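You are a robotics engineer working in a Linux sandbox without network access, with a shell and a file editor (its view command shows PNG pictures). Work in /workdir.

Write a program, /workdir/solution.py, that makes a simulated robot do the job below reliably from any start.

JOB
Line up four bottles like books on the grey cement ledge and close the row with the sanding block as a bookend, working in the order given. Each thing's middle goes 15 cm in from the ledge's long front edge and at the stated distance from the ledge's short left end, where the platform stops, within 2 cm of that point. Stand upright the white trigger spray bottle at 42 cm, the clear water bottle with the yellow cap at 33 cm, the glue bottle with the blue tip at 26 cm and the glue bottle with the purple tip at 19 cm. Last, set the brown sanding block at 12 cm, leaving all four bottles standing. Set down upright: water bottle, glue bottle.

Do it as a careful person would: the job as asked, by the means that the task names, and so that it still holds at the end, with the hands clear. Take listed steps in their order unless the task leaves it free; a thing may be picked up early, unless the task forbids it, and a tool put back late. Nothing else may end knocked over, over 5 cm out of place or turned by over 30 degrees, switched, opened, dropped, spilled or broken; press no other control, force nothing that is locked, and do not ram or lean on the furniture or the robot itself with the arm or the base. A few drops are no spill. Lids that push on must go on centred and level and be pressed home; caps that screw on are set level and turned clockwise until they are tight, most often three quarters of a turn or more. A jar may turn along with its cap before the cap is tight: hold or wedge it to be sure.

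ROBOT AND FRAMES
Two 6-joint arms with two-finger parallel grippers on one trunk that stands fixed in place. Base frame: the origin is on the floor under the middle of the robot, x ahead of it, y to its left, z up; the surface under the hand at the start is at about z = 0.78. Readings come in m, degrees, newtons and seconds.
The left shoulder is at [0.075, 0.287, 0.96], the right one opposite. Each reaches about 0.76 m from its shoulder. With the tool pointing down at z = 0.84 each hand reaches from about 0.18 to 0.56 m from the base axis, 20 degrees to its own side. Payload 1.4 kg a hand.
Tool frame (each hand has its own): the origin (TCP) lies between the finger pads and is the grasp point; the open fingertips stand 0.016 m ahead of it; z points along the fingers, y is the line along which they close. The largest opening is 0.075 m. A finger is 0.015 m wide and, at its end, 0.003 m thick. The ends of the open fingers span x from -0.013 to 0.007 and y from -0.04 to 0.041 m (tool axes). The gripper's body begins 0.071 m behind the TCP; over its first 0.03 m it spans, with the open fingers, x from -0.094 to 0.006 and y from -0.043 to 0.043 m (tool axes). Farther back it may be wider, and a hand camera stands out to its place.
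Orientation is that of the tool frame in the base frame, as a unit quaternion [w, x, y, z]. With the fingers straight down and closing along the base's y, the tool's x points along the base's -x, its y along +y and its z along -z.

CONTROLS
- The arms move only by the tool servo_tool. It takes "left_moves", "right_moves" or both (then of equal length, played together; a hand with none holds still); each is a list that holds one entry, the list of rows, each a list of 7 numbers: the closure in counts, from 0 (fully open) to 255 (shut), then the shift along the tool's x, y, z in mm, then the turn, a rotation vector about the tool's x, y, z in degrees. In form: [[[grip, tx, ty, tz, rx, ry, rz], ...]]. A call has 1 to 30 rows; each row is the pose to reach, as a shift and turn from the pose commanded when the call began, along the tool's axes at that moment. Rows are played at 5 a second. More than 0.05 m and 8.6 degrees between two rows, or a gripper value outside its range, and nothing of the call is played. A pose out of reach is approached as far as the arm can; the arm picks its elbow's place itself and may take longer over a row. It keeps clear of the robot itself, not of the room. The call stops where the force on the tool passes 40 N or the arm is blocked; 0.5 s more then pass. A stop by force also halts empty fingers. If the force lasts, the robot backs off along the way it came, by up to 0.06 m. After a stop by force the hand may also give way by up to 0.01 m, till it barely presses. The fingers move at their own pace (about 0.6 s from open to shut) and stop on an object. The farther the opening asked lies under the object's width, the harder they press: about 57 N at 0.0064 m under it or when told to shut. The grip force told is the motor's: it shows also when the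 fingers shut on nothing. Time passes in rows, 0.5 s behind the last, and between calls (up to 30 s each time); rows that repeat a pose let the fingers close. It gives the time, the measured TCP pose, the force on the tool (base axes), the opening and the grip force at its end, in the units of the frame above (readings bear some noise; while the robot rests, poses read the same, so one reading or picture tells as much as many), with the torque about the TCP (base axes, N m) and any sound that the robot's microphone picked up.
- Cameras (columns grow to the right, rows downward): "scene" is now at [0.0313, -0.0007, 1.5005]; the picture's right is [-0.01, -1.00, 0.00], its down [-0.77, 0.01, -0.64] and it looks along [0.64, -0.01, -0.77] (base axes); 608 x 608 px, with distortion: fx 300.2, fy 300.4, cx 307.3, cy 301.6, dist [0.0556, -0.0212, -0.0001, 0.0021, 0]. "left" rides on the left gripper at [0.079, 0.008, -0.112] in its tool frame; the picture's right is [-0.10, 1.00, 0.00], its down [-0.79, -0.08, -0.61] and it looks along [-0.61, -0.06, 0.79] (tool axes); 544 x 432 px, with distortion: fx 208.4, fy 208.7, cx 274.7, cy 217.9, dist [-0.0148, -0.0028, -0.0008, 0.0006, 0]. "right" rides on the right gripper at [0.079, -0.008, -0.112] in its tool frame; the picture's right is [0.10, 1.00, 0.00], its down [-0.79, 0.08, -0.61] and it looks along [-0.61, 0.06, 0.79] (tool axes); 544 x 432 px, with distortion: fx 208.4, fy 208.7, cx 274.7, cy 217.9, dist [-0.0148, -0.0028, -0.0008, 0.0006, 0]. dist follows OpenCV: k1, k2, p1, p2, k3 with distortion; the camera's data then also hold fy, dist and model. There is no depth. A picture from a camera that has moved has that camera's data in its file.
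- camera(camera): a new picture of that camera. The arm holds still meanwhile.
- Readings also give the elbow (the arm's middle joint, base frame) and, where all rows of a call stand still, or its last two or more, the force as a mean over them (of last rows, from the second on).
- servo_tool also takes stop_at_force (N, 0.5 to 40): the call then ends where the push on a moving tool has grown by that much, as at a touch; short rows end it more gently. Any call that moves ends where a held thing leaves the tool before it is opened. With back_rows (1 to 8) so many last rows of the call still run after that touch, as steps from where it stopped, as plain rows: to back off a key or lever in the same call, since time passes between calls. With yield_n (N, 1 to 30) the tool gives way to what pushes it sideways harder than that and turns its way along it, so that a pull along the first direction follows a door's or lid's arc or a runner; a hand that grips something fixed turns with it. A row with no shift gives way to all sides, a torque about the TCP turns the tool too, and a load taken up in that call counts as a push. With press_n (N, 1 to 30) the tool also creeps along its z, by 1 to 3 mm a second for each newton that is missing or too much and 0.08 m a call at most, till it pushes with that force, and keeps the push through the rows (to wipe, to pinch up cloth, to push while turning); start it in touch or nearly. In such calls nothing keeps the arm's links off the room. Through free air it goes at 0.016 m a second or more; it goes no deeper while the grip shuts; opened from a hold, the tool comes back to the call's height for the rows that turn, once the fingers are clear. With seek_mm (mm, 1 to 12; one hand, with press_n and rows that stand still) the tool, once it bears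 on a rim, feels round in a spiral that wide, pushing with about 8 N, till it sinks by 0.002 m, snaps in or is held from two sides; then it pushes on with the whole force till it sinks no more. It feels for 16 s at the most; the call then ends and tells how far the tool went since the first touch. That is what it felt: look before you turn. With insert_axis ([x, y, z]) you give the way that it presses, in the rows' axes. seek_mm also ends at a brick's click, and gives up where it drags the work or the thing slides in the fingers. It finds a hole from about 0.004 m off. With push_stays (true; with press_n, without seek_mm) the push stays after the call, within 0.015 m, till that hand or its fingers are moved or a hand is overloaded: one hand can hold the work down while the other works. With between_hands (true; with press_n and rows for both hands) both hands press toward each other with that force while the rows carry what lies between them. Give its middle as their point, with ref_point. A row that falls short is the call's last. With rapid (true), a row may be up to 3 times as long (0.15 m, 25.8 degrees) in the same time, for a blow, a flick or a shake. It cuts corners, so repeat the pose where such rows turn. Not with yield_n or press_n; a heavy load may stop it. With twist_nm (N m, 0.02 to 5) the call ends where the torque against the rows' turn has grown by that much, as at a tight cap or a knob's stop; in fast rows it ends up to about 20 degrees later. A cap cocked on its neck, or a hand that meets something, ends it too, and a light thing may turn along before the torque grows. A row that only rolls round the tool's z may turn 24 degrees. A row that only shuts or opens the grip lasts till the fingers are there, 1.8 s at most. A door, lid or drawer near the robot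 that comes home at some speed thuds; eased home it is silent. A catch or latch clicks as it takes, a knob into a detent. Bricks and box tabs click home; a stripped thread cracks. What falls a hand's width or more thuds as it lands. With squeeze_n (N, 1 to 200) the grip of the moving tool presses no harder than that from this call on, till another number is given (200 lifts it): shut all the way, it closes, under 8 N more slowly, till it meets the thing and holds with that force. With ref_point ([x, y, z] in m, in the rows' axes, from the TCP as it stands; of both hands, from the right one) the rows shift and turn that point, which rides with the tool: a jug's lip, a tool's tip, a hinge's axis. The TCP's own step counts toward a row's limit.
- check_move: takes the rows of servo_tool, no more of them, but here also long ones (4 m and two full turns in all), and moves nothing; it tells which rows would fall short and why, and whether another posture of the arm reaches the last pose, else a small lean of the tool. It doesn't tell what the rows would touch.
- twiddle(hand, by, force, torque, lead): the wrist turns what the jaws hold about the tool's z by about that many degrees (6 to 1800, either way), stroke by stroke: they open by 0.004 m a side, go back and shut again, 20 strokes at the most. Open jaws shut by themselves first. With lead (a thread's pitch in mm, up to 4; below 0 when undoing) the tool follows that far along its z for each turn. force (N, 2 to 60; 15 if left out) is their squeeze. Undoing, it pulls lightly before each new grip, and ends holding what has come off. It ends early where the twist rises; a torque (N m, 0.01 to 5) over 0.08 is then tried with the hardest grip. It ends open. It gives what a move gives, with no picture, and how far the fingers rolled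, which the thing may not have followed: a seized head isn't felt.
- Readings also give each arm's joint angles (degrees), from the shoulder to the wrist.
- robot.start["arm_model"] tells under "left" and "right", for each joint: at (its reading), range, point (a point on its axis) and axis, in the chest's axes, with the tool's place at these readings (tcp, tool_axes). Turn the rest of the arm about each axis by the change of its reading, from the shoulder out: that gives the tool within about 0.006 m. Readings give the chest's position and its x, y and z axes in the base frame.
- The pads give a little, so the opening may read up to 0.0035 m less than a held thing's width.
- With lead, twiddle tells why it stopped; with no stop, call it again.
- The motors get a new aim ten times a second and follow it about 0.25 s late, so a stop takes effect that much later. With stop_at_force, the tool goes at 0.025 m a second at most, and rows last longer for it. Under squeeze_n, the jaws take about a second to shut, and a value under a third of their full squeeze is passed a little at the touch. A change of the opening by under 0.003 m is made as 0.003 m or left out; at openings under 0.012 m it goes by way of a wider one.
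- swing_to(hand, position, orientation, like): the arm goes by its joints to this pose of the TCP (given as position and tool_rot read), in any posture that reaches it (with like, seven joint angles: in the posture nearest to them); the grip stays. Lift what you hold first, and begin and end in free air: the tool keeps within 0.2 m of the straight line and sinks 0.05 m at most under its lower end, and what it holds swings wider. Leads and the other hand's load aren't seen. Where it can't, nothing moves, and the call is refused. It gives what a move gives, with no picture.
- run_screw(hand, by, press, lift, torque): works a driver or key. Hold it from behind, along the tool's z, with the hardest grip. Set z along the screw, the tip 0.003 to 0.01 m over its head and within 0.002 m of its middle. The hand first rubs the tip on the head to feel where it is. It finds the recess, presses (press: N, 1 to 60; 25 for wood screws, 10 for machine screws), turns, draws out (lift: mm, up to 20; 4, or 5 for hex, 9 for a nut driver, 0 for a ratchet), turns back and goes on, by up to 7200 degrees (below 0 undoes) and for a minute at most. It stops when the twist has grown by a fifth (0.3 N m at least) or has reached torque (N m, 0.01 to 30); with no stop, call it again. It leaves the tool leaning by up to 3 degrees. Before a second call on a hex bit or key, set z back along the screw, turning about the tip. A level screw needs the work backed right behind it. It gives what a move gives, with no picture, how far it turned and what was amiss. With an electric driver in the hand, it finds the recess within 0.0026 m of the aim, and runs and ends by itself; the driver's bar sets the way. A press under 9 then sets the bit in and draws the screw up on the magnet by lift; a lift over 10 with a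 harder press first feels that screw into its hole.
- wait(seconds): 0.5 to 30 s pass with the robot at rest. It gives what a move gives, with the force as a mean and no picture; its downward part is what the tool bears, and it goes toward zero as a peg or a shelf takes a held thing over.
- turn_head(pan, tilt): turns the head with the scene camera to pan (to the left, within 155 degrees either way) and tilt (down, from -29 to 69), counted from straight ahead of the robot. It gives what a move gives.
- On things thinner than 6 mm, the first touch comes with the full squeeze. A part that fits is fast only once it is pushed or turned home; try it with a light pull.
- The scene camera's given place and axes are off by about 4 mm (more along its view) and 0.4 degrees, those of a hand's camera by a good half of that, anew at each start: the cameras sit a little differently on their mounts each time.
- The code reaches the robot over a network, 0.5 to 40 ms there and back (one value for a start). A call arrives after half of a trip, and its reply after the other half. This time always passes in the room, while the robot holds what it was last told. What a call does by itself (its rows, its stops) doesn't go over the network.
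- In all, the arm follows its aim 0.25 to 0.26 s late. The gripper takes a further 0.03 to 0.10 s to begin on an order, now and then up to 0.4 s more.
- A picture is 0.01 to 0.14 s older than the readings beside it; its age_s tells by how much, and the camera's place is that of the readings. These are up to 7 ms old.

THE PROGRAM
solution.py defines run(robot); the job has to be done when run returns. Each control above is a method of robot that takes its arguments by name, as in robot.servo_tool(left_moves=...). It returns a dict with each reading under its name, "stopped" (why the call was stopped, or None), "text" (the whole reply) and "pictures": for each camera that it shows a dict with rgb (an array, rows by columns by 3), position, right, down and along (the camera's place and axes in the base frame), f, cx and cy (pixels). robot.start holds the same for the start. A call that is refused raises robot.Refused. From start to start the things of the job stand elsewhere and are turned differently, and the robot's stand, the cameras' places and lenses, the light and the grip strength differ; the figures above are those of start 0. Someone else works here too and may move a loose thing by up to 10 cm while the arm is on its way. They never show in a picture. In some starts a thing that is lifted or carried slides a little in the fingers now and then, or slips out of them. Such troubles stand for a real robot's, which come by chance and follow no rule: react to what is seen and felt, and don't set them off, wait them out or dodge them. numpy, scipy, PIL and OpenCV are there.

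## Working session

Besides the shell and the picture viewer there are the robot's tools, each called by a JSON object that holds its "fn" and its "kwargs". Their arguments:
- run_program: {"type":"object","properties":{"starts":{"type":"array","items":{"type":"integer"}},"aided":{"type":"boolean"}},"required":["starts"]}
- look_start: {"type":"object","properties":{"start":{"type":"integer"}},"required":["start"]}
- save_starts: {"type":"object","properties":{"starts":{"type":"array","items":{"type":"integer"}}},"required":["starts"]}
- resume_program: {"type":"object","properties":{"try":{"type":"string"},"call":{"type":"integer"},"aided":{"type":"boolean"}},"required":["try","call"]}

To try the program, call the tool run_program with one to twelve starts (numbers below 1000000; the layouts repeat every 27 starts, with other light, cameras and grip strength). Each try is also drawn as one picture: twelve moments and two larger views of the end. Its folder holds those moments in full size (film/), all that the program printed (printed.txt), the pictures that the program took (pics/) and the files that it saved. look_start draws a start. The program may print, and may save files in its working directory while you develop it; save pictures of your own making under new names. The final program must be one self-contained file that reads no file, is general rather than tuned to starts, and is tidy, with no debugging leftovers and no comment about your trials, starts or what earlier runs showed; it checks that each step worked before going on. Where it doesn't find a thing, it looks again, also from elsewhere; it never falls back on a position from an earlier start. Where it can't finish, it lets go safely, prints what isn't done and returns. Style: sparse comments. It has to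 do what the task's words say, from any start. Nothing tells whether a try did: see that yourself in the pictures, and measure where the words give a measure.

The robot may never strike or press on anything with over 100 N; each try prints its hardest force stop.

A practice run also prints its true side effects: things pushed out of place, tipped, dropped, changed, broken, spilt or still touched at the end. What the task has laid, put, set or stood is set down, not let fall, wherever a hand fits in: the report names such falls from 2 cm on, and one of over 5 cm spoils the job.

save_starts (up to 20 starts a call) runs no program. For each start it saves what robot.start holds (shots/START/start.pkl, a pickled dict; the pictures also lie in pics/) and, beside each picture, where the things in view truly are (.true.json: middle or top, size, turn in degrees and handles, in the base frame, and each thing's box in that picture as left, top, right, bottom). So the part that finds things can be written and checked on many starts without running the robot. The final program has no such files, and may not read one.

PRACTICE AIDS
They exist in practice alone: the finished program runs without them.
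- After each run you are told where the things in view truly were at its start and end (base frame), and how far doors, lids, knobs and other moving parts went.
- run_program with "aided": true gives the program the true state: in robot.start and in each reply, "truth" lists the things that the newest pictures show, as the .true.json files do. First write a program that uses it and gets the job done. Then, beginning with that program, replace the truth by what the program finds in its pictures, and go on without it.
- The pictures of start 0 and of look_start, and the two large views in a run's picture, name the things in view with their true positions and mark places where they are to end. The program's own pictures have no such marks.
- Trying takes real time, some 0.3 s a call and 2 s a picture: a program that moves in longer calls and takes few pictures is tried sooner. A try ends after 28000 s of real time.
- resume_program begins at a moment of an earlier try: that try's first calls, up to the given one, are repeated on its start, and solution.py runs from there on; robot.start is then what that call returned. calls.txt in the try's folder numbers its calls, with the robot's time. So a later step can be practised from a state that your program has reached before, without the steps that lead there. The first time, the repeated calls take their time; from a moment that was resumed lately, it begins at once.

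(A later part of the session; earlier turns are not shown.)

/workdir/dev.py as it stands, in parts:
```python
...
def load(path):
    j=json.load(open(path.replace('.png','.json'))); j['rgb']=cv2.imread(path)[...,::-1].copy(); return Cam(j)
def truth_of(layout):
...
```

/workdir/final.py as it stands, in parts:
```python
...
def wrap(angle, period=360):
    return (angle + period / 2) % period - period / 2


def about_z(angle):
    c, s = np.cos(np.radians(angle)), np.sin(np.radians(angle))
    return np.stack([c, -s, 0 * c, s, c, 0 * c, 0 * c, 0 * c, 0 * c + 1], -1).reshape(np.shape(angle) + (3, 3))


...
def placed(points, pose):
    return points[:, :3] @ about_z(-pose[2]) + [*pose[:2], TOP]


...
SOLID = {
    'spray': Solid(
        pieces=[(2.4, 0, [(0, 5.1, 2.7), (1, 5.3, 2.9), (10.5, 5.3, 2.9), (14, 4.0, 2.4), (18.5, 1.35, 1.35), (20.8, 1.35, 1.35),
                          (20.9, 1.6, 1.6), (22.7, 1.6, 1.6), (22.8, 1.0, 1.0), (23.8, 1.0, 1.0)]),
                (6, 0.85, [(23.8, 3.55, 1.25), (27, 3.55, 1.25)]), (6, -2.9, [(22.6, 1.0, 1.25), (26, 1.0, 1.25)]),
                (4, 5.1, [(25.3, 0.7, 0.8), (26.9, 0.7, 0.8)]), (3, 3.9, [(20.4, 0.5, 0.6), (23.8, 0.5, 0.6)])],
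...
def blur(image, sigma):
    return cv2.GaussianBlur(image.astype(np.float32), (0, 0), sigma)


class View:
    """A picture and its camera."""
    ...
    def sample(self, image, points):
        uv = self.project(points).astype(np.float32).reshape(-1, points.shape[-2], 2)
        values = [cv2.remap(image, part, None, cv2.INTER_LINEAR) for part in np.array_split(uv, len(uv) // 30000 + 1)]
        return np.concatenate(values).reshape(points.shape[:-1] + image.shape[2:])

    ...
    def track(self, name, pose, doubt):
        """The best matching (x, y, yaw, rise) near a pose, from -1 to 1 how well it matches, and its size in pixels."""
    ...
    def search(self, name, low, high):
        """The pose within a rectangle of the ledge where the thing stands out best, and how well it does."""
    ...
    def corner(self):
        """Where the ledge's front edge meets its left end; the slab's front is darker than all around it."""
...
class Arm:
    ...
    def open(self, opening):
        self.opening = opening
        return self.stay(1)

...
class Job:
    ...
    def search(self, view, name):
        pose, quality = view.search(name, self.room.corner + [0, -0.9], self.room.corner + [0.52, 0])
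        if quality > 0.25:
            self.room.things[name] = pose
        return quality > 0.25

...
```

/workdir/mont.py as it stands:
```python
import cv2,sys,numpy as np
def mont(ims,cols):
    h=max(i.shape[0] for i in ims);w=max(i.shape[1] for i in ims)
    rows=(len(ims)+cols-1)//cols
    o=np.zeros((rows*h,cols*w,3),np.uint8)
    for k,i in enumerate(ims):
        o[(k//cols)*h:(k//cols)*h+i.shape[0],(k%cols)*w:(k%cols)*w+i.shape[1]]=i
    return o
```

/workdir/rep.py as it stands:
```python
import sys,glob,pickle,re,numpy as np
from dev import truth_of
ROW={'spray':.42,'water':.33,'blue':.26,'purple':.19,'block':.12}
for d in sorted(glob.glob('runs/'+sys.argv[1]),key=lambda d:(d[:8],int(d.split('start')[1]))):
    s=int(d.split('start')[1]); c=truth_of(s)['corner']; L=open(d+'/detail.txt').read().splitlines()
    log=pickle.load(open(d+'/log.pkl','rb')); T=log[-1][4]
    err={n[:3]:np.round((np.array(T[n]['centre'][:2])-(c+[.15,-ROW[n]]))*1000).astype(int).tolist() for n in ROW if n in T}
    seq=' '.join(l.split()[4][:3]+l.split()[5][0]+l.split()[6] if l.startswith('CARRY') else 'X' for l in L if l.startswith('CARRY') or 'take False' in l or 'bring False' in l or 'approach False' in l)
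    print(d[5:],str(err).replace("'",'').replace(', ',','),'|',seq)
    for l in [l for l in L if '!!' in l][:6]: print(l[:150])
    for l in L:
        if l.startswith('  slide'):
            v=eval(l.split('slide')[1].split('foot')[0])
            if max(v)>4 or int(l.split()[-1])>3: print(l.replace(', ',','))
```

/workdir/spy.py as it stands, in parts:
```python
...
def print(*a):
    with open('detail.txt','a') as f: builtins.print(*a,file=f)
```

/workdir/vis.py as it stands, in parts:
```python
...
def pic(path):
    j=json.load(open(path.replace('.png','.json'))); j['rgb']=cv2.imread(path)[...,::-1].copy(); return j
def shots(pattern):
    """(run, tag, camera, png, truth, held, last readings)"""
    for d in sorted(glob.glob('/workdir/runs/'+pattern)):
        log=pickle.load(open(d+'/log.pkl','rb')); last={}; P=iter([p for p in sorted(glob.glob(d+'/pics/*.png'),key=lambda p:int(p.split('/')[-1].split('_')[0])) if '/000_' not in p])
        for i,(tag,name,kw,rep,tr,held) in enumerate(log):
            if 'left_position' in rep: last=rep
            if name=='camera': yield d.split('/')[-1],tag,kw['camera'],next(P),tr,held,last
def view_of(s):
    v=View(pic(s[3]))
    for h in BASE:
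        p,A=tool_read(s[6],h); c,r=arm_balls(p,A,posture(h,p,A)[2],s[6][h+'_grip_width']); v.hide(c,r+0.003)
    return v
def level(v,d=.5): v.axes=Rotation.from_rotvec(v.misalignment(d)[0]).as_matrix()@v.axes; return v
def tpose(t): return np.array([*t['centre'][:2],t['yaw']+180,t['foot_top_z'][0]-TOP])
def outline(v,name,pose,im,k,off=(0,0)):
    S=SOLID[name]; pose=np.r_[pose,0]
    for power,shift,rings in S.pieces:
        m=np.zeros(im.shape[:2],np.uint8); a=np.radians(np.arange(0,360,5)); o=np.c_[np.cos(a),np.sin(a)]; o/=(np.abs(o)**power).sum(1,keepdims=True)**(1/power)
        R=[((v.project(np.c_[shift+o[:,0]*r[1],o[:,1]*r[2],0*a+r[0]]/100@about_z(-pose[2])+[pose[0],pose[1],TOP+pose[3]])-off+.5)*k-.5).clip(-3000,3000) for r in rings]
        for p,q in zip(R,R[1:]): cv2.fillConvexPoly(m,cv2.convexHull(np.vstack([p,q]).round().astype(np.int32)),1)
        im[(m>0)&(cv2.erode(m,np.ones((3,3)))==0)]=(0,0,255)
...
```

```bash
cd /workdir && for s in 19 20; do echo == $s; cat runs/018_start$s/detail.txt | cut -c1-220; done; echo == 21; grep -v aim runs/018_start21/detail.txt | cut -c1-200 | head -50; echo == 26; tail -22 runs/018_start26/detail.txt | cut -c1-220; grep '!!' runs/018_start26/detail.txt
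```

```text
== 19
corner [347, 360] [7, 5]
survey t15 {'spray': [6, -3, 0], 'water': [6, 0, 1], 'blue': [-87, -232, -90], 'purple': [8, 1, 5], 'block': [4, 0, -3]} err {}
CARRY call 12 t15 block left 40 turn 0 [403, 62] -93 -> [467, 289] -75 cost 2.4
  aim [1, -1, 2] n 5 miss [-2, 2, -3] errs [0.3, -1.5, 1.4, -2.5, 0.0, 3.0] [-2, 1]
  aim [1, 0, 1] n 8 miss [-1, -2, 0] errs [0.3, -1.3, 1.5, -2.9, 0.1, 3.0] [-2, 0]
  take True width 0.0621 miss [-2, -1, 0] true [398, 62] foot 0 yaw 90 tilt 0
  bear True 0.5 miss [0, -1, 1] true [399, 61] foot 18 yaw 90 tilt 0
  bring True width 0.0621 miss [-2, 0, 0] true [461, 290] foot 0 yaw 108 tilt 0 believed [6, -1, -3]
  slide [0, 0, -2, -2, -2] foot [14, 18, 18, 3, 0] tilt 1
  left at true [461, 290] foot 0 yaw 108 tilt 0
survey t67 {'spray': [6, -3, 0], 'water': [7, 0, 1], 'blue': [-88, -232, -90], 'purple': [8, 1, 5], 'block': [5, 1, -2]} err {}
== 20
corner [392, 354] [2, -1]
survey t15 {'spray': [1, -4, 1], 'water': [1, -3, 0], 'blue': [-91, -172, 75], 'purple': [2, -4, 5], 'block': [1, -4, -1]} err {}
CARRY call 12 t15 block left 40 turn 0 [437, 127] -91 -> [482, 283] -75 cost 2.2
  aim [0, 0, 0] n 5 miss [2, 1, 1] errs [-0.3, 0.3, -0.1, 0.1, 0.2, -0.7] [0, 0]
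  aim [0, 0, 1] n 8 miss [1, 1, 2] errs [-0.2, 0.3, -0.2, 0.1, 0.2, -0.8] [1, 1]
  take True width 0.0616 miss [0, 0, -1] true [437, 131] foot 0 yaw 90 tilt 0
  bear True 2.0 miss [0, 0, 1] true [436, 131] foot 19 yaw 90 tilt 0
  bring True width 0.0616 miss [0, 1, 1] true [481, 284] foot 0 yaw 106 tilt 1 believed [1, -1, -1]
  slide [0, 0, 0, -1, -1, -1, -1, -2, -3] foot [14, 16, 19, 19, 19, 18, 18, 4, 0] tilt 1
  left at true [481, 285] foot 0 yaw 106 tilt 0
survey t72 {'spray': [0, -4, -2], 'water': [1, -3, 0], 'blue': [-93, -172, 75], 'purple': [1, -3, 5], 'block': [0, -4, 0]} err {}
== 21
corner [336, 361] [-4, 6]
survey t18 {'spray': [-4, -1, -3], 'water': [-2, 1, -2], 'blue': [-98, -232, 25], 'purple': [-2, 3, 10], 'block': [-4, 2, 0]} err {}
CARRY call 15 t18 spray left 62 turn 180 [443, -149] -93 -> [486, -62] 0 cost 4.7
  take True width 0.0238 miss [0, -1, 2] true [448, -147] foot 0 yaw 87 tilt 0
  bear True 7.9 miss [1, -1, 0] true [447, -146] foot 9 yaw 88 tilt 1
  bring True width 0.0238 miss [0, -2, 6] true [501, -55] foot 0 yaw 179 tilt 1 believed [-15, -7, 1]
  slide [0, 1, 0, 0, 2, 2, 1, 2, 2, 2, -2] foot [5, 5, 7, 0, 9, 11, 11, 10, 7, 0, 0] tilt 2
  left at true [502, -53] foot 0 yaw 179 tilt 0
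survey t83 {'spray': [-3, -5, -7], 'water': [-2, 1, -2], 'blue': [-103, -228, 25], 'purple': [-2, 3, 10], 'block': [-5, 2, 0]} err {'spray': 14}
CARRY call 48 t83 blue right 65 turn 105 [527, -238] 40 -> [486, 141] 15 cost 3.0
  approach False true [630, -10] foot 0 yaw 90 tilt 0
  left at true [630, -10] foot 0 yaw 90 tilt 0
survey t96 {'spray': [-1, -2, -4], 'water': [-2, 1, -2], 'blue': [-104, -226, 25], 'purple': [-2, 3, 10], 'block': [-5, 2, 0]} err {'spray': 17}
CARRY call 55 t96 blue right 78 turn 90 [526, -236] 25 -> [486, 141] 0 cost 2.9
  take False width 0.0538 miss [0, 1, -1] true [630, -10] foot 0 yaw 90 tilt 0
  left at true [630, -10] foot 0 yaw 90 tilt 0
survey t143 {'spray': [-1, -2, -3], 'water': [-2, 1, -2], 'blue': [-104, -225, 25], 'purple': [-2, 3, 10], 'block': [-4, 2, 0]} err {'spray': 17}
CARRY call 66 t143 blue right 78 turn 105 [526, -235] 40 -> [486, 141] 0 cost 3.1
  take False width 0.0538 miss [-1, -1, -1] true [630, -10] foot 0 yaw 90 tilt 0
  left at true [630, -10] foot 0 yaw 90 tilt 0
survey t178 {'spray': [-2, -5, -7], 'water': [-2, 1, -2], 'blue': [-104, -225, 25], 'purple': [-2, 3, 10], 'block': [-5, 2, 0]} err {'spray': 15}
CARRY call 76 t178 blue right 65 turn 105 [526, -235] 40 -> [486, 141] 15 cost 3.0
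  take False width 0.0538 miss [0, -1, 0] true [630, -10] foot 0 yaw 90 tilt 0
  left at true [630, -10] foot 0 yaw 90 tilt 0
survey t214 {'spray': [-1, -3, -5], 'water': [-2, 1, -2], 'blue': [-104, -225, 25], 'purple': [-2, 2, 10], 'block': [-5, 2, 0]} err {'spray': 16}
CARRY call 86 t214 blue right 65 turn 90 [526, -235] 25 -> [486, 141] 15 cost 2.9
  take False width 0.0538 miss [0, 0, -1] true [630, -10] foot 0 yaw 90 tilt 0
  left at true [630, -10] foot 0 yaw 90 tilt 0
survey t246 {'spray': [-1, -2, -4], 'water': [-2, 1, -2], 'blue': [-105, -225, 25], 'purple': [-2, 3, 10], 'block': [-5, 2, 0]} err {'spray': 16}
CARRY call 96 t246 blue right 65 turn 120 [525, -235] 55 -> [486, 141] 15 cost 3.1
  take False width 0.0538 miss [0, 0, 1] true [630, -10] foot 0 yaw 90 tilt 0
  left at true [630, -10] foot 0 yaw 90 tilt 0
survey t280 {'spray': [-1, 0, -2], 'water': [-2, 1, -2], 'blue': [-104, -225, 25], 'purple': [-2, 3, 10], 'block': [-5, 2, 0]} err {'spray': 18}
CARRY call 109 t280 blue right 78 turn 75 [526, -235] 10 -> [486, 141] 0 cost 2.9
  take False width 0.0538 miss [0, -1, -2] true [630, -10] foot 0 yaw 90 tilt 0
  left at true [630, -10] foot 0 yaw 90 tilt 0
survey t317 {'spray': [0, -1, -3], 'water': [-2, 0, -2], 'blue': [-104, -225, 25], 'purple': [-2, 2, 10], 'block': [-5, 1, 0]} err {'spray': 17}
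CARRY call 120 t317 blue right 65 turn 135 [526, -235] 70 -> [486, 141] 15 cost 3.2
  take False width 0.0538 miss [0, 1, 0] true [630, -10] foot 0 yaw 90 tilt 0
  left at true [630, -10] foot 0 yaw 90 tilt 0
survey t354 {'spray': [0, -1, -3], 'water': [-2, 1, -2], 'blue': [-105, -225, 25], 'purple': [-2, 3, 10], 'block': [-5, 2, 0]} err {'spray': 18}
CARRY call 132 t354 blue right 65 turn 30 [525, -235] -35 -> [516, 141] 45 cost 3.5
  take False width 0.0538 miss [-1, -1, -4] true [630, -10] foot 0 yaw 90 tilt 0
  left at true [630, -10] foot 0 yaw 90 tilt 0
survey t390 {'spray': [-1, -4, -6], 'water': [-2, 1, -2], 'blue': [-104, -225, 25], 'purple': [-2, 3, 10], 'block': [-5, 2, 0]} err {'spray': 16}
CARRY call 145 t390 blue right 65 turn 75 [526, -235] 10 -> [486, 141] 0 cost 3.0
  take False width 0.0538 miss [0, 0, 0] true [630, -10] foot 0 yaw 90 tilt 0
  left at true [630, -10] foot 0 yaw 90 tilt 0
survey t421 {'spray': [0, -2, -4], 'water': [-2, 1, -2], 'blue': [-105, -225, 25], 'purple': [-2, 2, 10], 'block': [-5, 2, 0]} err {'spray': 17}
CARRY call 157 t421 blue right 78 turn 30 [525, -235] -35 -> [516, 141] 45 cost 3.7
== 26
  take True width 0.0289 miss [2, -1, 1] true [633, 150] foot 0 yaw 90 tilt 2
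  bear True 2.8 miss [0, 0, 1] true [630, 149] foot 14 yaw 90 tilt 2
  bring True width 0.0289 miss [2, -1, 6] true [493, 239] foot 0 yaw 170 tilt 2 believed [1, -3, 10]
  slide [0, 0, 1, 1, 3, 3, 1] foot [2, 6, 12, 14, 11, -1, 0] tilt 3
  left at true [493, 236] foot 0 yaw 170 tilt 0
survey t459 {'spray': [6, -3, 1], 'water': [4, -4, 3], 'blue': [4, -3, 8], 'purple': [5, -2, 10], 'block': [3, -3, 0]} err {'spray': 0, 'water': 2, 'blue': 5}
CARRY call 237 t459 purple left 65 turn 105 [498, 234] -75 -> [494, 206] -75 cost 0.6
  aim [0, 0, -1] n 51 miss [0, 0, -1] errs [0.5, 1.8, -1.9, 3.6, -1.2, 1.6] [9, -2]
  aim [0, 0, 0] n 51 miss [0, 0, -4] errs [0.6, 1.9, -1.9, 3.7, -1.2, 1.6] [9, -2]
  take True width 0.0281 miss [0, -1, 1] true [494, 236] foot 0 yaw 170 tilt 0
  bear True 2.4 miss [0, 0, -1] true [493, 236] foot 13 yaw 170 tilt 1
  bring True width 0.0281 miss [0, -1, 2] true [490, 210] foot 0 yaw 170 tilt 0 believed [4, -4, 10]
  slide [0, 1, 1, 1, 0, -1] foot [11, 13, 17, 15, 2, 0] tilt 1
  left at true [489, 210] foot 0 yaw 170 tilt 0
survey t503 {'spray': [6, -4, 0], 'water': [4, -4, 3], 'blue': [4, -3, 8], 'purple': [4, -3, 10], 'block': [3, -3, 1]} err {'spray': 1, 'water': 2, 'blue': 5, 'purple': 2}
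CARRY call 263 t503 block left 28 turn 0 [387, 211] -89 -> [494, 290] -90 cost 9.4
   !! block moved [19, -56, 0] tilt 0 in /carry/approach/send call 268 t 513.6
   !! block moved [13, -37, 0] tilt 0 in /carry/approach call 269 t 513.6
  aim None n 51 miss [0, -1, 1] errs [0.6, 1.8, -1.8, 3.4, -1.2, 1.8] [8, -2]
  take False width 0.0749 miss [0, -1, 1] true [416, 121] foot 0 yaw 90 tilt 0
  left at true [416, 121] foot 0 yaw 90 tilt 0
survey t522 {'spray': [6, -4, 0], 'water': [4, -4, 3], 'blue': [4, -3, 8], 'purple': [4, -2, 10], 'block': [3, -2, 0]} err {'spray': 1, 'water': 2, 'blue': 5, 'purple': 2}
   !! block moved [19, -56, 0] tilt 0 in /carry/approach/send call 268 t 513.6
   !! block moved [13, -37, 0] tilt 0 in /carry/approach call 269 t 513.6
```

```bash
cd /workdir && dmesg 2>/dev/null | tail -15 | cut -c1-200; cat runs/018_start16/detail.txt | cut -c1-200; cat runs/018_start16/printed.txt; ls runs/018_start16/pics runs/018_start19/pics; ls -la --time-style=full-iso runs/018_start16 runs/018_start44 | cut -c1-150; cat dev.py vis.py
```

```text
corner [340, 356] [0, 1]
survey t14 {'spray': [-1, -6, 0], 'water': [0, -4, 0], 'blue': [0, -4, -5], 'purple': [1, -4, 5], 'block': [-2, -6, 0]} err {}
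CARRY call 11 t14 purple left 65 turn 60 [631, 96] -25 -> [640, 186] -60 cost 0.7
  aim [0, 1, 1] n 7 miss [-5, -4, -4] errs [-0.3, -0.8, 1.0, -1.8, 0.2, -0.7] [-3, -2]
  aim [0, 0, 1] n 11 miss [-1, 0, 0] errs [-0.3, -0.7, 1.0, -1.8, 0.3, -0.8] [-3, -2]
  take True width 0.0288 miss [0, 0, -1] true [630, 99] foot 0 yaw 90 tilt 0
  bear True 3.5 miss [0, -1, 1] true [630, 99] foot 17 yaw 90 tilt 1
  bring True width 0.0288 miss [1, 1, 1] true [640, 189] foot 0 yaw 55 tilt 0 believed [0, -3, 5]
  slide [0, -1, 0, -1, -1, -1, -2, -1, -1, -2, -2, -3] foot [3, 7, 14, 17, 18, 17, 24, 19, 19, 15, 0, 0] tilt 2
  left at true [640, 188] foot 0 yaw 55 tilt 0
survey t68 {'spray': [0, -6, -1], 'water': [0, -4, 0], 'blue': [-1, -4, -5], 'purple': [0, -3, 5], 'block': [-2, -5, 0]} err {}
CARRY call 43 t68 spray left 62 turn 180 [406, -142] -91 -> [490, -67] 0 cost 1.3
runs/018_start16/pics:
000_left.json
000_left.png
000_right.json
000_right.png
000_scene.json
000_scene.png
005_left.json
005_left.png
010_right.json
010_right.png
012_scene.json
012_scene.png
013_scene.json
013_scene.png
017_scene.json
017_scene.png
018_left.json
018_left.png
021_scene.json
021_scene.png
022_left.json
022_left.png
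025_left.json
025_left.png
051_scene.json
051_scene.png
055_scene.json
055_scene.png
056_left.json
056_left.png
058_scene.json
058_scene.png
059_left.json
059_left.png

runs/018_start19/pics:
000_left.json
000_left.png
000_right.json
000_right.png
000_scene.json
000_scene.png
006_left.json
006_left.png
011_right.json
011_right.png
013_scene.json
013_scene.png
014_scene.json
014_scene.png
018_scene.json
018_scene.png
019_left.json
019_left.png
021_scene.json
021_scene.png
022_left.json
022_left.png
025_left.json
025_left.png
040_scene.json
040_scene.png
runs/018_start16:
total 84
drwxr-xr-x  4 agent agent  4096 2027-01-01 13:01:28.894192516 +0000 .
drwxr-xr-x 70 agent agent  4096 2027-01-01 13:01:27.466192456 +0000 ..
drwxr-xr-x  2 agent agent  4096 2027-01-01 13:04:18.462199668 +0000 .link
-rw-r--r--  1 agent agent  1020 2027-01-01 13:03:46.742198330 +0000 detail.txt
drwxr-xr-x  2 agent agent  4096 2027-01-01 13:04:14.750199512 +0000 pics
-rw-r--r--  1 agent agent     0 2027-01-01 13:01:16.293838941 +0000 printed.txt
-rw-r--r--  1 agent agent 65182 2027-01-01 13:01:15.941166219 +0000 solution.py

runs/018_start44:
total 1100
drwxr-xr-x  4 agent agent    4096 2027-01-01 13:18:08.638234684 +0000 .
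drwxr-xr-x 70 agent agent    4096 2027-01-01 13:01:27.466192456 +0000 ..
-rw-r--r--  1 agent agent     994 1970-01-01 00:00:00.000000000 +0000 calls.txt
-rw-r--r--  1 agent agent    1202 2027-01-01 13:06:34.074205388 +0000 detail.txt
drwxr-xr-x  2 agent agent    4096 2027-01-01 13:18:08.154234663 +0000 film
-rw-r--r--  1 agent agent 1033573 1970-01-01 00:00:00.000000000 +0000 film.png
drwxr-xr-x  2 agent agent    4096 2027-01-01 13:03:59.377424147 +0000 pics
-rw-r--r--  1 agent agent       0 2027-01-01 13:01:03.986191465 +0000 printed.txt
-rw-r--r--  1 agent agent   65182 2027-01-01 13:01:03.651053858 +0000 solution.py
import pickle, json, glob, sys
for f in ['kin','cam','devmove']: exec(open(f'/workdir/parts/{f}.py').read())
from mont import mont
def load(path):
    j=json.load(open(path.replace('.png','.json'))); j['rgb']=cv2.imread(path)[...,::-1].copy(); return Cam(j)
def truth_of(layout):
    th={}
    for c in ['scene','left','right']:
        for t in json.load(open(f'/workdir/shots/{layout%27}/pics/000_{c}.true.json'))['things']:
            n=t['name']
            if n=='glue bottle': th.setdefault('g',{})[t['centre'][1]]=t
            else: th[n]=t
    g=[th['g'][k] for k in sorted(th['g'])]
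    o={'spray':th['spray bottle'],'water':th['water bottle'],'blue':g[0],'purple':g[1],'block':th['sanding block']}
    o={k:np.array([*v['centre'][:2],v['yaw']+180]) for k,v in o.items()}
    c=th['cement end']['top']; o['corner']=np.array([c[0]-0.22,c[1]+0.275]); return o
def parked():
    return [(int(d.split('start')[1]),sorted(glob.glob(d+'/pics/*_scene.png'))[-1]) for d in sorted(glob.glob('/workdir/runs/007_*'))]+[(0,'/workdir/runs/004_start0/pics/005_scene.png')]
import pickle, json, glob, sys, re
for f in ['a_head','b_shapes','c_plan','d_view','e_arm','f_job']: exec(open(f'/workdir/src/{f}.py').read())
from mont import mont
def pic(path):
    j=json.load(open(path.replace('.png','.json'))); j['rgb']=cv2.imread(path)[...,::-1].copy(); return j
def shots(pattern):
    """(run, tag, camera, png, truth, held, last readings)"""
    for d in sorted(glob.glob('/workdir/runs/'+pattern)):
        log=pickle.load(open(d+'/log.pkl','rb')); last={}; P=iter([p for p in sorted(glob.glob(d+'/pics/*.png'),key=lambda p:int(p.split('/')[-1].split('_')[0])) if '/000_' not in p])
        for i,(tag,name,kw,rep,tr,held) in enumerate(log):
            if 'left_position' in rep: last=rep
            if name=='camera': yield d.split('/')[-1],tag,kw['camera'],next(P),tr,held,last
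def view_of(s):
    v=View(pic(s[3]))
    for h in BASE:
        p,A=tool_read(s[6],h); c,r=arm_balls(p,A,posture(h,p,A)[2],s[6][h+'_grip_width']); v.hide(c,r+0.003)
    return v
def level(v,d=.5): v.axes=Rotation.from_rotvec(v.misalignment(d)[0]).as_matrix()@v.axes; return v
def tpose(t): return np.array([*t['centre'][:2],t['yaw']+180,t['foot_top_z'][0]-TOP])
def outline(v,name,pose,im,k,off=(0,0)):
    S=SOLID[name]; pose=np.r_[pose,0]
    for power,shift,rings in S.pieces:
        m=np.zeros(im.shape[:2],np.uint8); a=np.radians(np.arange(0,360,5)); o=np.c_[np.cos(a),np.sin(a)]; o/=(np.abs(o)**power).sum(1,keepdims=True)**(1/power)
        R=[((v.project(np.c_[shift+o[:,0]*r[1],o[:,1]*r[2],0*a+r[0]]/100@about_z(-pose[2])+[pose[0],pose[1],TOP+pose[3]])-off+.5)*k-.5).clip(-3000,3000) for r in rings]
        for p,q in zip(R,R[1:]): cv2.fillConvexPoly(m,cv2.convexHull(np.vstack([p,q]).round().astype(np.int32)),1)
        im[(m>0)&(cv2.erode(m,np.ones((3,3)))==0)]=(0,0,255)
def targets(pattern):
    S=list(shots(pattern))
    for i,s in enumerate(S):
        if s[2]!='scene':
            n=s[5] or next((t[5] for t in S[i:i+4] if t[5] and t[0]==s[0]),None)
            if n: yield s,n
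```

View /workdir/runs/018_start19/film.png

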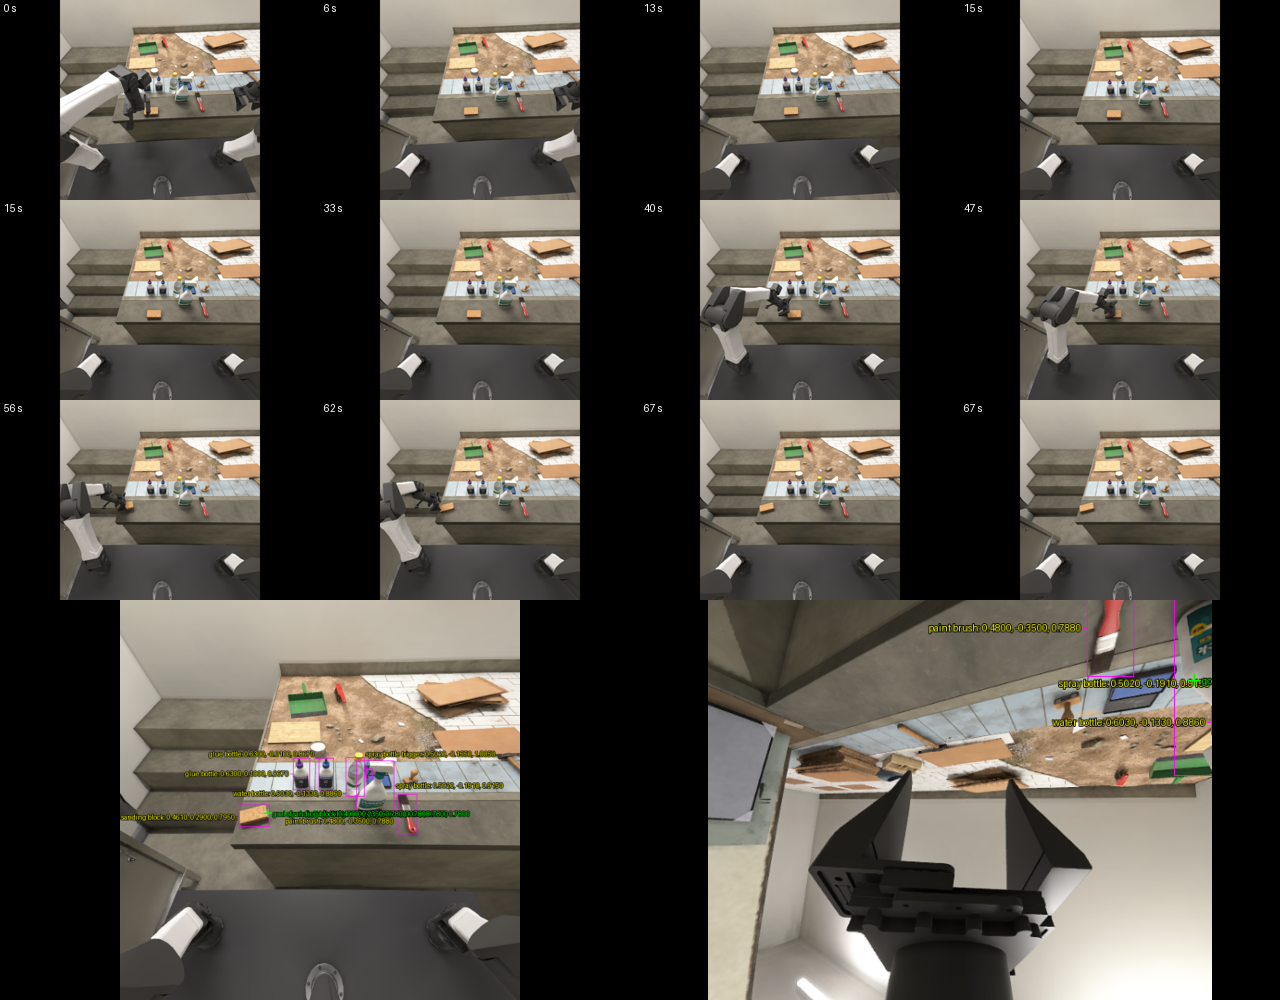

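```bash
cd /workdir && for d in runs/018_*; do echo $d $(stat -c %y $d/solution.py | cut -c12-19) $(stat -c %y $d/detail.txt | cut -c12-19) $(ls -t --time-style=full-iso -l $d/pics | sed -n 2p | awk '{print $7}' | cut -c1-8); done; ls -l --time-style=full-iso runs/018_start16/pics runs/018_start44/pics | grep png | awk '{print $7,$9}' | cut -c1-8,19-; cat t7.py
python - <<'P'
import cv2,numpy as np,glob
ims=[]
for s in (19,20,21):
    p=sorted(glob.glob(f'/workdir/runs/018_start{s}/pics/*_scene.png'))[2]
    ims.append(cv2.resize(cv2.imread(p)[200:340,240:440],None,fx=3,fy=3,interpolation=cv2.INTER_CUBIC))
cv2.imwrite('/workdir/v/a.png',np.hstack(ims))
P
```

```text
runs/018_start16 13:01:15 13:03:46 00:00:00
runs/018_start18 13:01:03 13:24:11 00:00:00
runs/018_start19 13:01:25 13:03:57 00:00:00
runs/018_start20 13:01:27 13:17:50 00:00:00
runs/018_start21 13:01:03 13:38:52 00:00:00
runs/018_start22 13:01:16 13:27:13 00:00:00
runs/018_start23 13:01:02 13:28:15 00:00:00
runs/018_start24 13:01:27 13:27:49 00:00:00
runs/018_start25 13:01:14 13:26:46 00:00:00
runs/018_start26 13:01:15 13:27:36 00:00:00
runs/018_start44 13:01:03 13:06:34 00:00:00
00:00:00 000_left.png
00:00:00 000_right.png
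00:00:00 000_scene.png
00:00:00 005_left.png
00:00:00 010_right.png
00:00:00 012_scene.png
00:00:00 013_scene.png
00:00:00 017_scene.png
00:00:00 018_left.png
00:00:00 021_scene.png
00:00:00 022_left.png
00:00:00 025_left.png
00:00:00 051_scene.png
00:00:00 055_scene.png
00:00:00 056_left.png
00:00:00 058_scene.png
00:00:00 059_left.png
00:00:00 000_left.png
00:00:00 000_right.png
00:00:00 000_scene.png
00:00:00 007_left.png
00:00:00 013_right.png
00:00:00 015_scene.png
00:00:00 016_scene.png
00:00:00 020_scene.png
00:00:00 021_left.png
00:00:00 023_scene.png
00:00:00 024_left.png
00:00:00 027_left.png
00:00:00 041_scene.png
00:00:00 045_scene.png
00:00:00 046_left.png
00:00:00 049_scene.png
00:00:00 050_left.png
00:00:00 054_left.png
import time,sys
from dev import truth_of
for f in ['a_head','b_shapes','c_plan']: exec(open(f'src/{f}.py').read())
YAW={'spray':180,'water':0,'blue':0,'purple':0,'block':90}
def goal(c,n): return np.array([c[0]+ROW_DEPTH,c[1]-ROW[n]+{'block':.002,'purple':-.008,'blue':-.004}.get(n,-.003),YAW[n]])
def desc(m,c,fin): return 'NONE' if m is None else f"{m.name[:3] if not fin else m.name[:3].upper()} {m.hand[0]}{m.hold.pitch} {m.path[0,2]:.0f}>{m.path[-1,2]:.0f} c{m.cost:.0f}"+('' if fin else f" ({(m.path[-1,0]-c[0])*100:.0f},{(c[1]-m.path[-1,1])*100:.0f})")
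def sim(t,c):
    room=Room(c,t); out=[]; P=Planner({n:goal(c,n) for n in ROW}); todo=list(ROW)
    for k in range(14):
        m=P.next_move(room,todo)
        if m is None: out.append('STUCK '+todo[0]); break
        fin=m.name==todo[0] and np.linalg.norm(m.path[-1,:2]-P.goals[m.name][:2])<1e-4 and abs(wrap(m.path[-1,2]-m.turn-YAW[m.name],SOLID[m.name].period))<1
        out.append(desc(m,c,fin))
        room=room.having({m.name:P.goals[m.name] if fin else m.path[-1]-[0,0,m.turn]})
        if fin: todo.pop(0)
        if not todo: break
    return out
if __name__=='__main__':
  for l in eval(sys.argv[1]):
    t=truth_of(l); c=t.pop('corner'); t0=time.time()
    print(l,' | '.join(sim(t,c)),f'{time.time()-t0:.0f}s',flush=True)
```

View /workdir/v/a.png

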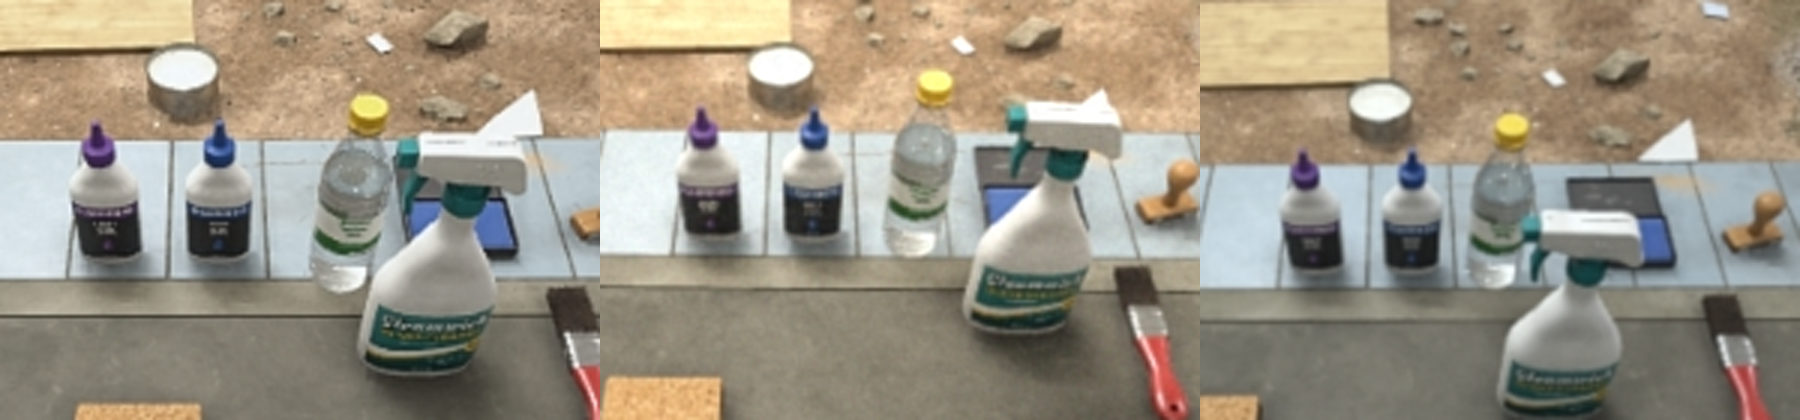

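```bash
cd /workdir && python rep.py '018_start2[2-6]' ; python rep.py '018_start18'; cat > t25.py <<'P'
import resource,time
from vis import *
print('import',resource.getrusage(0).ru_maxrss//1024)
v=View(pic(sorted(glob.glob('runs/018_start22/pics/*_scene.png'))[2]))
level(v); print('level',resource.getrusage(0).ru_maxrss//1024)
c=v.corner()
for n in ROW: t=time.time(); print(n,v.search(n,c+[0,-.9],c+[.52,0]),resource.getrusage(0).ru_maxrss//1024,time.time()-t)
P
python t25.py; /usr/bin/time -v python t7.py "[22]" 2>&1 | egrep "^22|Maximum res"; python -c "
import resource,sys
sys.argv=['x','[22]']
exec(open('t7.py').read())
print(resource.getrusage(0).ru_maxrss//1024)"
```

```text
018_start22 {spr: [0,5],wat: [-1,5],blu: [-2,1],pur: [-2,-3],blo: [0,8]} | blol40 blul65 sprl62 watr78 watl78 blul65 purl65 purl50 blol28
018_start23 {spr: [1,-5],wat: [3,-1],blu: [5,1],pur: [4,-5],blo: [7,5]} | blol40 blul65 X blul50 sprr89 sprl62 watr78 watl78 blul65 purl50 purl50 blol28
   !! STOP in /carry/bring/bring/send call 59: stopped in row 6 (left hand): the held thing left the tool; the commanded pose is now the measured one
  slide [0,0,0,1,0,7,6,7,6,5] foot [8,10,10,16,15,12,10,7,0,0] tilt 1
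018_start24 {spr: [4,0],wat: [1,5],blu: [2,2],pur: [4,1],blo: [6,8]} | blol40 blul65 X blul50 sprr82 sprr62 watr65 blul50 purl50 purl50 blol40
   !! STOP in /carry/bring/bring/send call 55: stopped in row 8 (left hand): the held thing left the tool; the commanded pose is now the measured one
018_start25 {spr: [-4,1],wat: [7,1],blu: [-2,2],pur: [0,-5],blo: [2,6]} | blol40 blul78 sprr82 sprr62 watr65 blul50 purl65 purl65 blol40
018_start26 {spr: [-2,1],wat: [0,4],blu: [-1,4],pur: [-1,-5],blo: [-74,-164]} | blul65 sprr82 sprl62 watr78 watl78 blul50 X blul50 purl65 purl65 blol28 X
   !! block moved [19, -56, 0] tilt 0 in /carry/approach/send call 268 t 513.6
   !! block moved [13, -37, 0] tilt 0 in /carry/approach call 269 t 513.6
  slide [0,0,17,23,21,19] foot [10,11,2,0,-1,-1] tilt 3
018_start18 {spr: [8,7],wat: [1,-6],blu: [2,2],pur: [0,-3],blo: [3,4]} | blul65 sprl62 watr65 blul50 purl65 purl50 blol40
import 149
level 219
spray (array([ 0.43237239, -0.16599454, 88.59600527]), np.float64(0.7338507636294569)) 250 2.598616123199463
water (array([ 0.69581588, -0.0395305 ,  0.        ]), np.float64(0.8421250615307183)) 346 0.3575742244720459
blue (array([6.32868206e-01, 3.85812384e-02, 9.00000000e+01]), np.float64(0.7498468151507026)) 346 0.3289008140563965
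purple (array([  0.63348439,   0.14920683, 100.        ]), np.float64(0.7368805192362654)) 356 0.2555959224700928
block (array([ 0.39757578,  0.21485143, 88.87641353]), np.float64(0.9566944031211383)) 356 0.5964937210083008
22 blo l40 -90>-75 c2 (15,7) | blu l65 -30>-75 c1 (21,22) | SPR l62 -90>0 c3 | WAT l78 -45>-45 c5 | BLU l50 -45>-90 c3 | pur l50 -30>-60 c1 (24,20) | PUR l50 -15>-75 c1 | BLO l28 -75>-90 c2 26s
430
```

```bash
cd /workdir && cat ed.py; grep -B8 -A6 'slide \[0, 0, 17' runs/018_start26/detail.txt | cut -c1-200; cat > t26.py <<'P'
from vis import *
from dev import truth_of
import collections
C=collections.Counter(); out=[]
for pat in ['015_*','016_*','017_*','018_start1[89]','018_start2*']:
    for s in shots(pat):
        if s[2]=='scene' and s[1] in('/survey','/survey/overview'):
            C[s[0]]+=1
            if s[0]=='018_start21' and C[s[0]]>4: continue
            out.append(s)
print(len(out),len(C)); pickle.dump(out,open('surveys.pkl','wb'))
P
python t26.py; ls runs | tail -45 | tr '\n' ' '
```

```text
def sub(f,a,b):
    f='/workdir/src/'+f; s=open(f).read(); assert a in s,(f,a); open(f,'w').write(s.replace(a,b,1))
  left at true [490, 79] foot 0 yaw 87 tilt 0
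survey t303 {'spray': [6, -3, 1], 'water': [4, -3, 3], 'blue': [3, -4, 5], 'purple': [5, -3, 10], 'block': [3, -4, 0]} err {'spray': 0, 'water': 3}
CARRY call 150 t303 blue left 50 turn 105 [577, 209] -45 -> [494, 141] -75 cost 3.4
  aim [1, 2, -3] n 28 miss [2, -1, -1] errs [0.5, 2.1, -2.0, 3.6, -0.9, 1.6] [7, 0]
  aim [1, 1, -2] n 31 miss [-1, -1, -2] errs [0.5, 2.0, -1.9, 3.5, -0.9, 1.6] [8, -1]
  take True width 0.0289 miss [0, 0, -1] true [575, 213] foot 0 yaw 25 tilt 1
  bear False 2.4 miss [3, -1, 8] true [576, 210] foot 0 yaw 24 tilt 2
  bring False width 0.0118 miss [9, -8, 23] true [580, 207] foot -1 yaw 24 tilt 3 believed [-1, 4, 6]
  slide [0, 0, 17, 23, 21, 19] foot [10, 11, 2, 0, -1, -1] tilt 3
  left at true [574, 208] foot 0 yaw 24 tilt 0
survey t349 {'spray': [6, -3, 1], 'water': [4, -3, 3], 'blue': [5, -2, 6], 'purple': [4, -3, 10], 'block': [3, -4, 1]} err {'spray': 0, 'water': 3}
CARRY call 174 t349 blue left 50 turn 105 [579, 206] -45 -> [494, 141] -75 cost 3.6
  aim [1, 1, -1] n 36 miss [-1, -1, -2] errs [0.5, 2.0, -1.9, 3.4, -0.9, 1.7] [8, -1]
  aim [1, 1, -2] n 39 miss [0, -1, 3] errs [0.5, 2.0, -1.9, 3.5, -1.0, 1.7] [8, -1]
  take True width 0.0285 miss [2, 0, 1] true [576, 209] foot 0 yaw 24 tilt 1
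216 24
010_start40 010_start42 010_start47 010_start50 011_start40 012_start0 012_start1 013_start1 013_start2 013_start3 013_start4 013_start5 013_start6 013_start7 013_start8 014_start1 014_start4 014_start5 014_start6 015_start4 016_start1 016_start2 016_start3 016_start5 016_start6 016_start7 017_start10 017_start11 017_start12 017_start13 017_start14 017_start15 017_start8 017_start9 018_start16 018_start18 018_start19 018_start20 018_start21 018_start22 018_start23 018_start24 018_start25 018_start26 018_start44 
```

```bash
cd /workdir && grep -h -B1 'bring False' runs/01[678]*/detail.txt | cut -c1-170; cat > t27.py <<'P'
from vis import *
from dev import truth_of
S=pickle.load(open('surveys.pkl','rb'))
names=sys.argv[1].split(','); step=int(sys.argv[2]) if len(sys.argv)>2 else 1
Q={n:[] for n in names}
for s in S[::step]:
    l=int(s[0].split('start')[1]); c=truth_of(l)['corner']; v=level(view_of(s))
    for n in names:
        if n not in s[4]: continue
        pose,q=v.search(n,c+[0,-.9],c+[.52,0]); t=tpose(s[4][n]); e=np.linalg.norm(pose[:2]-t[:2]); dy=wrap(pose[2]-t[2],SOLID[n].period)
        Q[n].append((e,q,dy))
        if e>.012 or q<.4 or (n!='water' and abs(dy)>15): print(s[0],s[3][-13:],n,round(e*1000),round(q,2),round(dy),flush=True)
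for n in names: a=np.array(Q[n]); print(n,len(a),'q',np.percentile(a[:,1],[0,5,50]).round(2),'e',np.percentile(a[:,0]*1000,[50,95,100]).round())
P
python t27.py blue,purple,water 1 > o1 & python t27.py block,spray 2 > o2; wait; cat o1 o2
```

```text
   !! STOP in /carry/bring call 182: stopped in row 7 (left hand): the held thing left the tool; the commanded pose is now the measured one
  bring False width 0.0116 miss [0, 0, 0] true [592, 139] foot -1 yaw 75 tilt 3 believed [3, 4, -5]
--
  bear False 0.0 miss [0, 0, 0] true [588, 134] foot 0 yaw 77 tilt 0
  bring False width 0.0 miss [0, 0, 0] true [588, 134] foot 0 yaw 77 tilt 0 believed [16, -5, -7]
--
   !! STOP in /carry/bring call 221: stopped in row 7 (left hand): the held thing left the tool; the commanded pose is now the measured one
  bring False width 0.0065 miss [0, 0, 0] true [581, 135] foot 0 yaw 75 tilt 1 believed [16, -4, -5]
--
  bear False 0.0 miss [0, 0, 0] true [633, -11] foot 0 yaw 89 tilt 1
  bring False width 0.0 miss [0, 0, 0] true [633, -11] foot 0 yaw 89 tilt 1 believed [8, -5, 1]
--
   !! STOP in /carry/bring/bring/send call 234: stopped in row 7 (left hand): the held thing left the tool; the commanded pose is now the measured one
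  bring False width 0.0 miss [0, 0, 0] true [567, 159] foot 0 yaw 55 tilt 1 believed [22, -6, 5]
--
   !! STOP in /carry/bring/bring/send call 31: stopped in row 7 (left hand): the held thing left the tool; the commanded pose is now the measured one
  bring False width 0.0 miss [0, 0, 0] true [656, -46] foot 0 yaw 90 tilt 0 believed [-36, 19, -4]
--
  bear False 0.0 miss [0, 0, 0] true [682, 52] foot 0 yaw 93 tilt 1
  bring False width 0.0085 miss [0, 0, 0] true [682, 52] foot 0 yaw 93 tilt 1 believed [-4, 0, 2]
--
   !! STOP in /carry/bring/bring/send call 59: stopped in row 6 (left hand): the held thing left the tool; the commanded pose is now the measured one
  bring False width 0.0 miss [0, 0, 0] true [608, 50] foot 0 yaw 87 tilt 2 believed [-18, 17, 3]
--
   !! STOP in /carry/bring/bring/send call 55: stopped in row 8 (left hand): the held thing left the tool; the commanded pose is now the measured one
  bring False width 0.0 miss [0, 0, 0] true [584, 14] foot 0 yaw 90 tilt 0 believed [-8, 28, 0]
--
  bear False 2.4 miss [3, -1, 8] true [576, 210] foot 0 yaw 24 tilt 2
  bring False width 0.0118 miss [9, -8, 23] true [580, 207] foot -1 yaw 24 tilt 3 believed [-1, 4, 6]
016_start1 107_scene.png blue 416 0.98 75
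016_start1 223_scene.png blue 3 0.79 -20
016_start2 253_scene.png purple 7 0.72 25
016_start2 279_scene.png purple 7 0.76 54
016_start3 273_scene.png purple 6 0.74 52
016_start5 013_scene.png blue 12 0.67 -5
016_start5 013_scene.png purple 13 0.65 5
016_start5 013_scene.png water 13 0.88 0
016_start5 048_scene.png blue 14 0.75 0
016_start5 048_scene.png purple 15 0.66 5
016_start5 048_scene.png water 16 0.86 0
016_start5 247_scene.png purple 10 0.73 54
016_start5 269_scene.png purple 11 0.72 59
016_start6 103_scene.png blue 413 0.73 60
016_start6 198_scene.png blue 5 0.78 -25
016_start6 223_scene.png blue 4 0.74 -25
016_start6 249_scene.png purple 3 0.73 34
016_start6 259_scene.png purple 7 0.72 44
016_start6 272_scene.png purple 4 0.72 49
016_start6 300_scene.png purple 5 0.72 39
016_start7 244_scene.png purple 3 0.77 24
017_start10 213_scene.png blue 5 0.88 -24
017_start10 241_scene.png blue 4 0.76 51
017_start10 264_scene.png blue 2 0.75 -19
017_start10 291_scene.png purple 3 0.74 29
017_start10 316_scene.png purple 3 0.73 29
017_start11 156_scene.png blue 4 0.76 -26
017_start11 186_scene.png purple 3 0.69 -75
017_start11 211_scene.png purple 2 0.73 24
017_start13 304_scene.png purple 8 0.72 62
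017_start14 160_scene.png blue 1 0.62 25
017_start14 216_scene.png blue 4 0.72 -21
017_start14 239_scene.png purple 2 0.71 34
017_start14 265_scene.png purple 3 0.71 39
017_start15 213_scene.png blue 7 0.9 55
017_start15 236_scene.png purple 6 0.81 34
017_start15 263_scene.png purple 6 0.81 34
017_start8 272_scene.png purple 3 0.78 29
017_start8 301_scene.png purple 3 0.78 24
017_start9 266_scene.png purple 2 0.8 30
017_start9 295_scene.png purple 6 0.8 25
018_start18 147_scene.png blue 2 0.81 -25
018_start18 176_scene.png blue 2 0.73 55
018_start18 207_scene.png purple 3 0.72 35
018_start18 232_scene.png purple 3 0.72 30
018_start19 014_scene.png blue 248 0.91 -90
018_start19 040_scene.png blue 249 0.91 25
018_start20 014_scene.png blue 194 0.62 75
018_start20 049_scene.png blue 194 0.59 75
018_start21 018_scene.png blue 253 0.77 25
018_start22 217_scene.png blue 6 0.82 -20
018_start22 252_scene.png blue 5 0.8 -20
018_start23 254_scene.png blue 5 0.75 -17
018_start23 284_scene.png blue 4 0.72 58
018_start23 284_scene.png purple 5 0.65 -90
018_start24 284_scene.png purple 7 0.74 27
018_start24 311_scene.png purple 7 0.74 27
018_start25 260_scene.png purple 3 0.75 34
018_start25 291_scene.png purple 3 0.75 34
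blue 216 q [0.59 0.63 0.75] e [  5.  10. 416.]
purple 216 q [0.55 0.6  0.71] e [ 5.  9. 15.]
water 216 q [0.65 0.75 0.84] e [ 4.  8. 16.]
016_start5 048_scene.png spray 12 0.62 -1
block 108 q [0.74 0.89 0.94] e [4. 8. 9.]
spray 108 q [0.56 0.58 0.71] e [ 5.  9. 12.]
```

```bash
cd /workdir && cat > t28.py <<'P'
from vis import *
from dev import truth_of
S=pickle.load(open('surveys.pkl','rb'))
sol=SOLID['blue']; sh=sol.skin[(sol.skin[:,2]>.098)&(sol.skin[:,2]<.125)][:300]
R=[];F=[]; ims=[]
for i,s in enumerate(S):
    bad=(s[0],s[3][-13:-10]) in [('016_start1','107'),('016_start6','103'),('018_start19','014'),('018_start20','014'),('018_start21','018')]
    if i%3 and not bad: continue
    l=int(s[0].split('start')[1]); c=truth_of(l)['corner']; v=level(view_of(s))
    hue,sat,val=cv2.split(cv2.cvtColor(blur(v.image,.6),cv2.COLOR_RGB2HSV))
    def st(pose):
        P=placed(sh,pose); N=sh[:,3:]@about_z(-pose[2]); k=((v.p-P)*N).sum(1)/np.linalg.norm(v.p-P,axis=1)/np.linalg.norm(N,axis=1)>.4
        return np.r_[np.median(v.sample(val,P[k]))/np.median(val),np.median(v.sample(sat,P[k])),np.median(v.sample(val,P[k]))]
    for n in 'blue','purple':
        p=v.track(n,tpose(s[4][n]),[.01,.01,0,0])[0]; R.append(st(p))
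    if bad:
        p=v.search('blue',c+[0,-.9],c+[.52,0])[0]; print(s[0],p.round(3),st(p).round(2)); im=cv2.resize(v.rgb[200:360,240:440,::-1],None,fx=2,fy=2,interpolation=cv2.INTER_CUBIC); outline(v,'blue',p,im,2,(240,200)); ims.append(im)
print(np.percentile(R,[0,5,50,95,100],axis=0).round(2)); cv2.imwrite('v/a.png',np.hstack(ims))
P
python t28.py
```

```text
016_start1 [ 4.98e-01 -1.95e-01  3.00e+02] [1.2400e+00 8.0000e-02 1.2197e+02]
016_start6 [ 5.73e-01 -2.00e-01  3.00e+02] [1.2700e+00 1.1000e-01 1.4676e+02]
018_start19 [  0.542  -0.242 175.   ] [1.3000e+00 6.0000e-02 1.4924e+02]
018_start20 [  0.588  -0.181 170.   ] [1.7100e+00 3.0000e-02 2.1312e+02]
018_start21 [ 5.34e-01 -2.44e-01  2.95e+02] [1.2100e+00 9.0000e-02 1.3291e+02]
[[1.2400e+00 3.0000e-02 1.2305e+02]
 [1.3300e+00 3.0000e-02 1.3012e+02]
 [1.4000e+00 4.0000e-02 1.5667e+02]
 [1.4900e+00 6.0000e-02 1.8647e+02]
 [1.5500e+00 6.0000e-02 1.9189e+02]]
```

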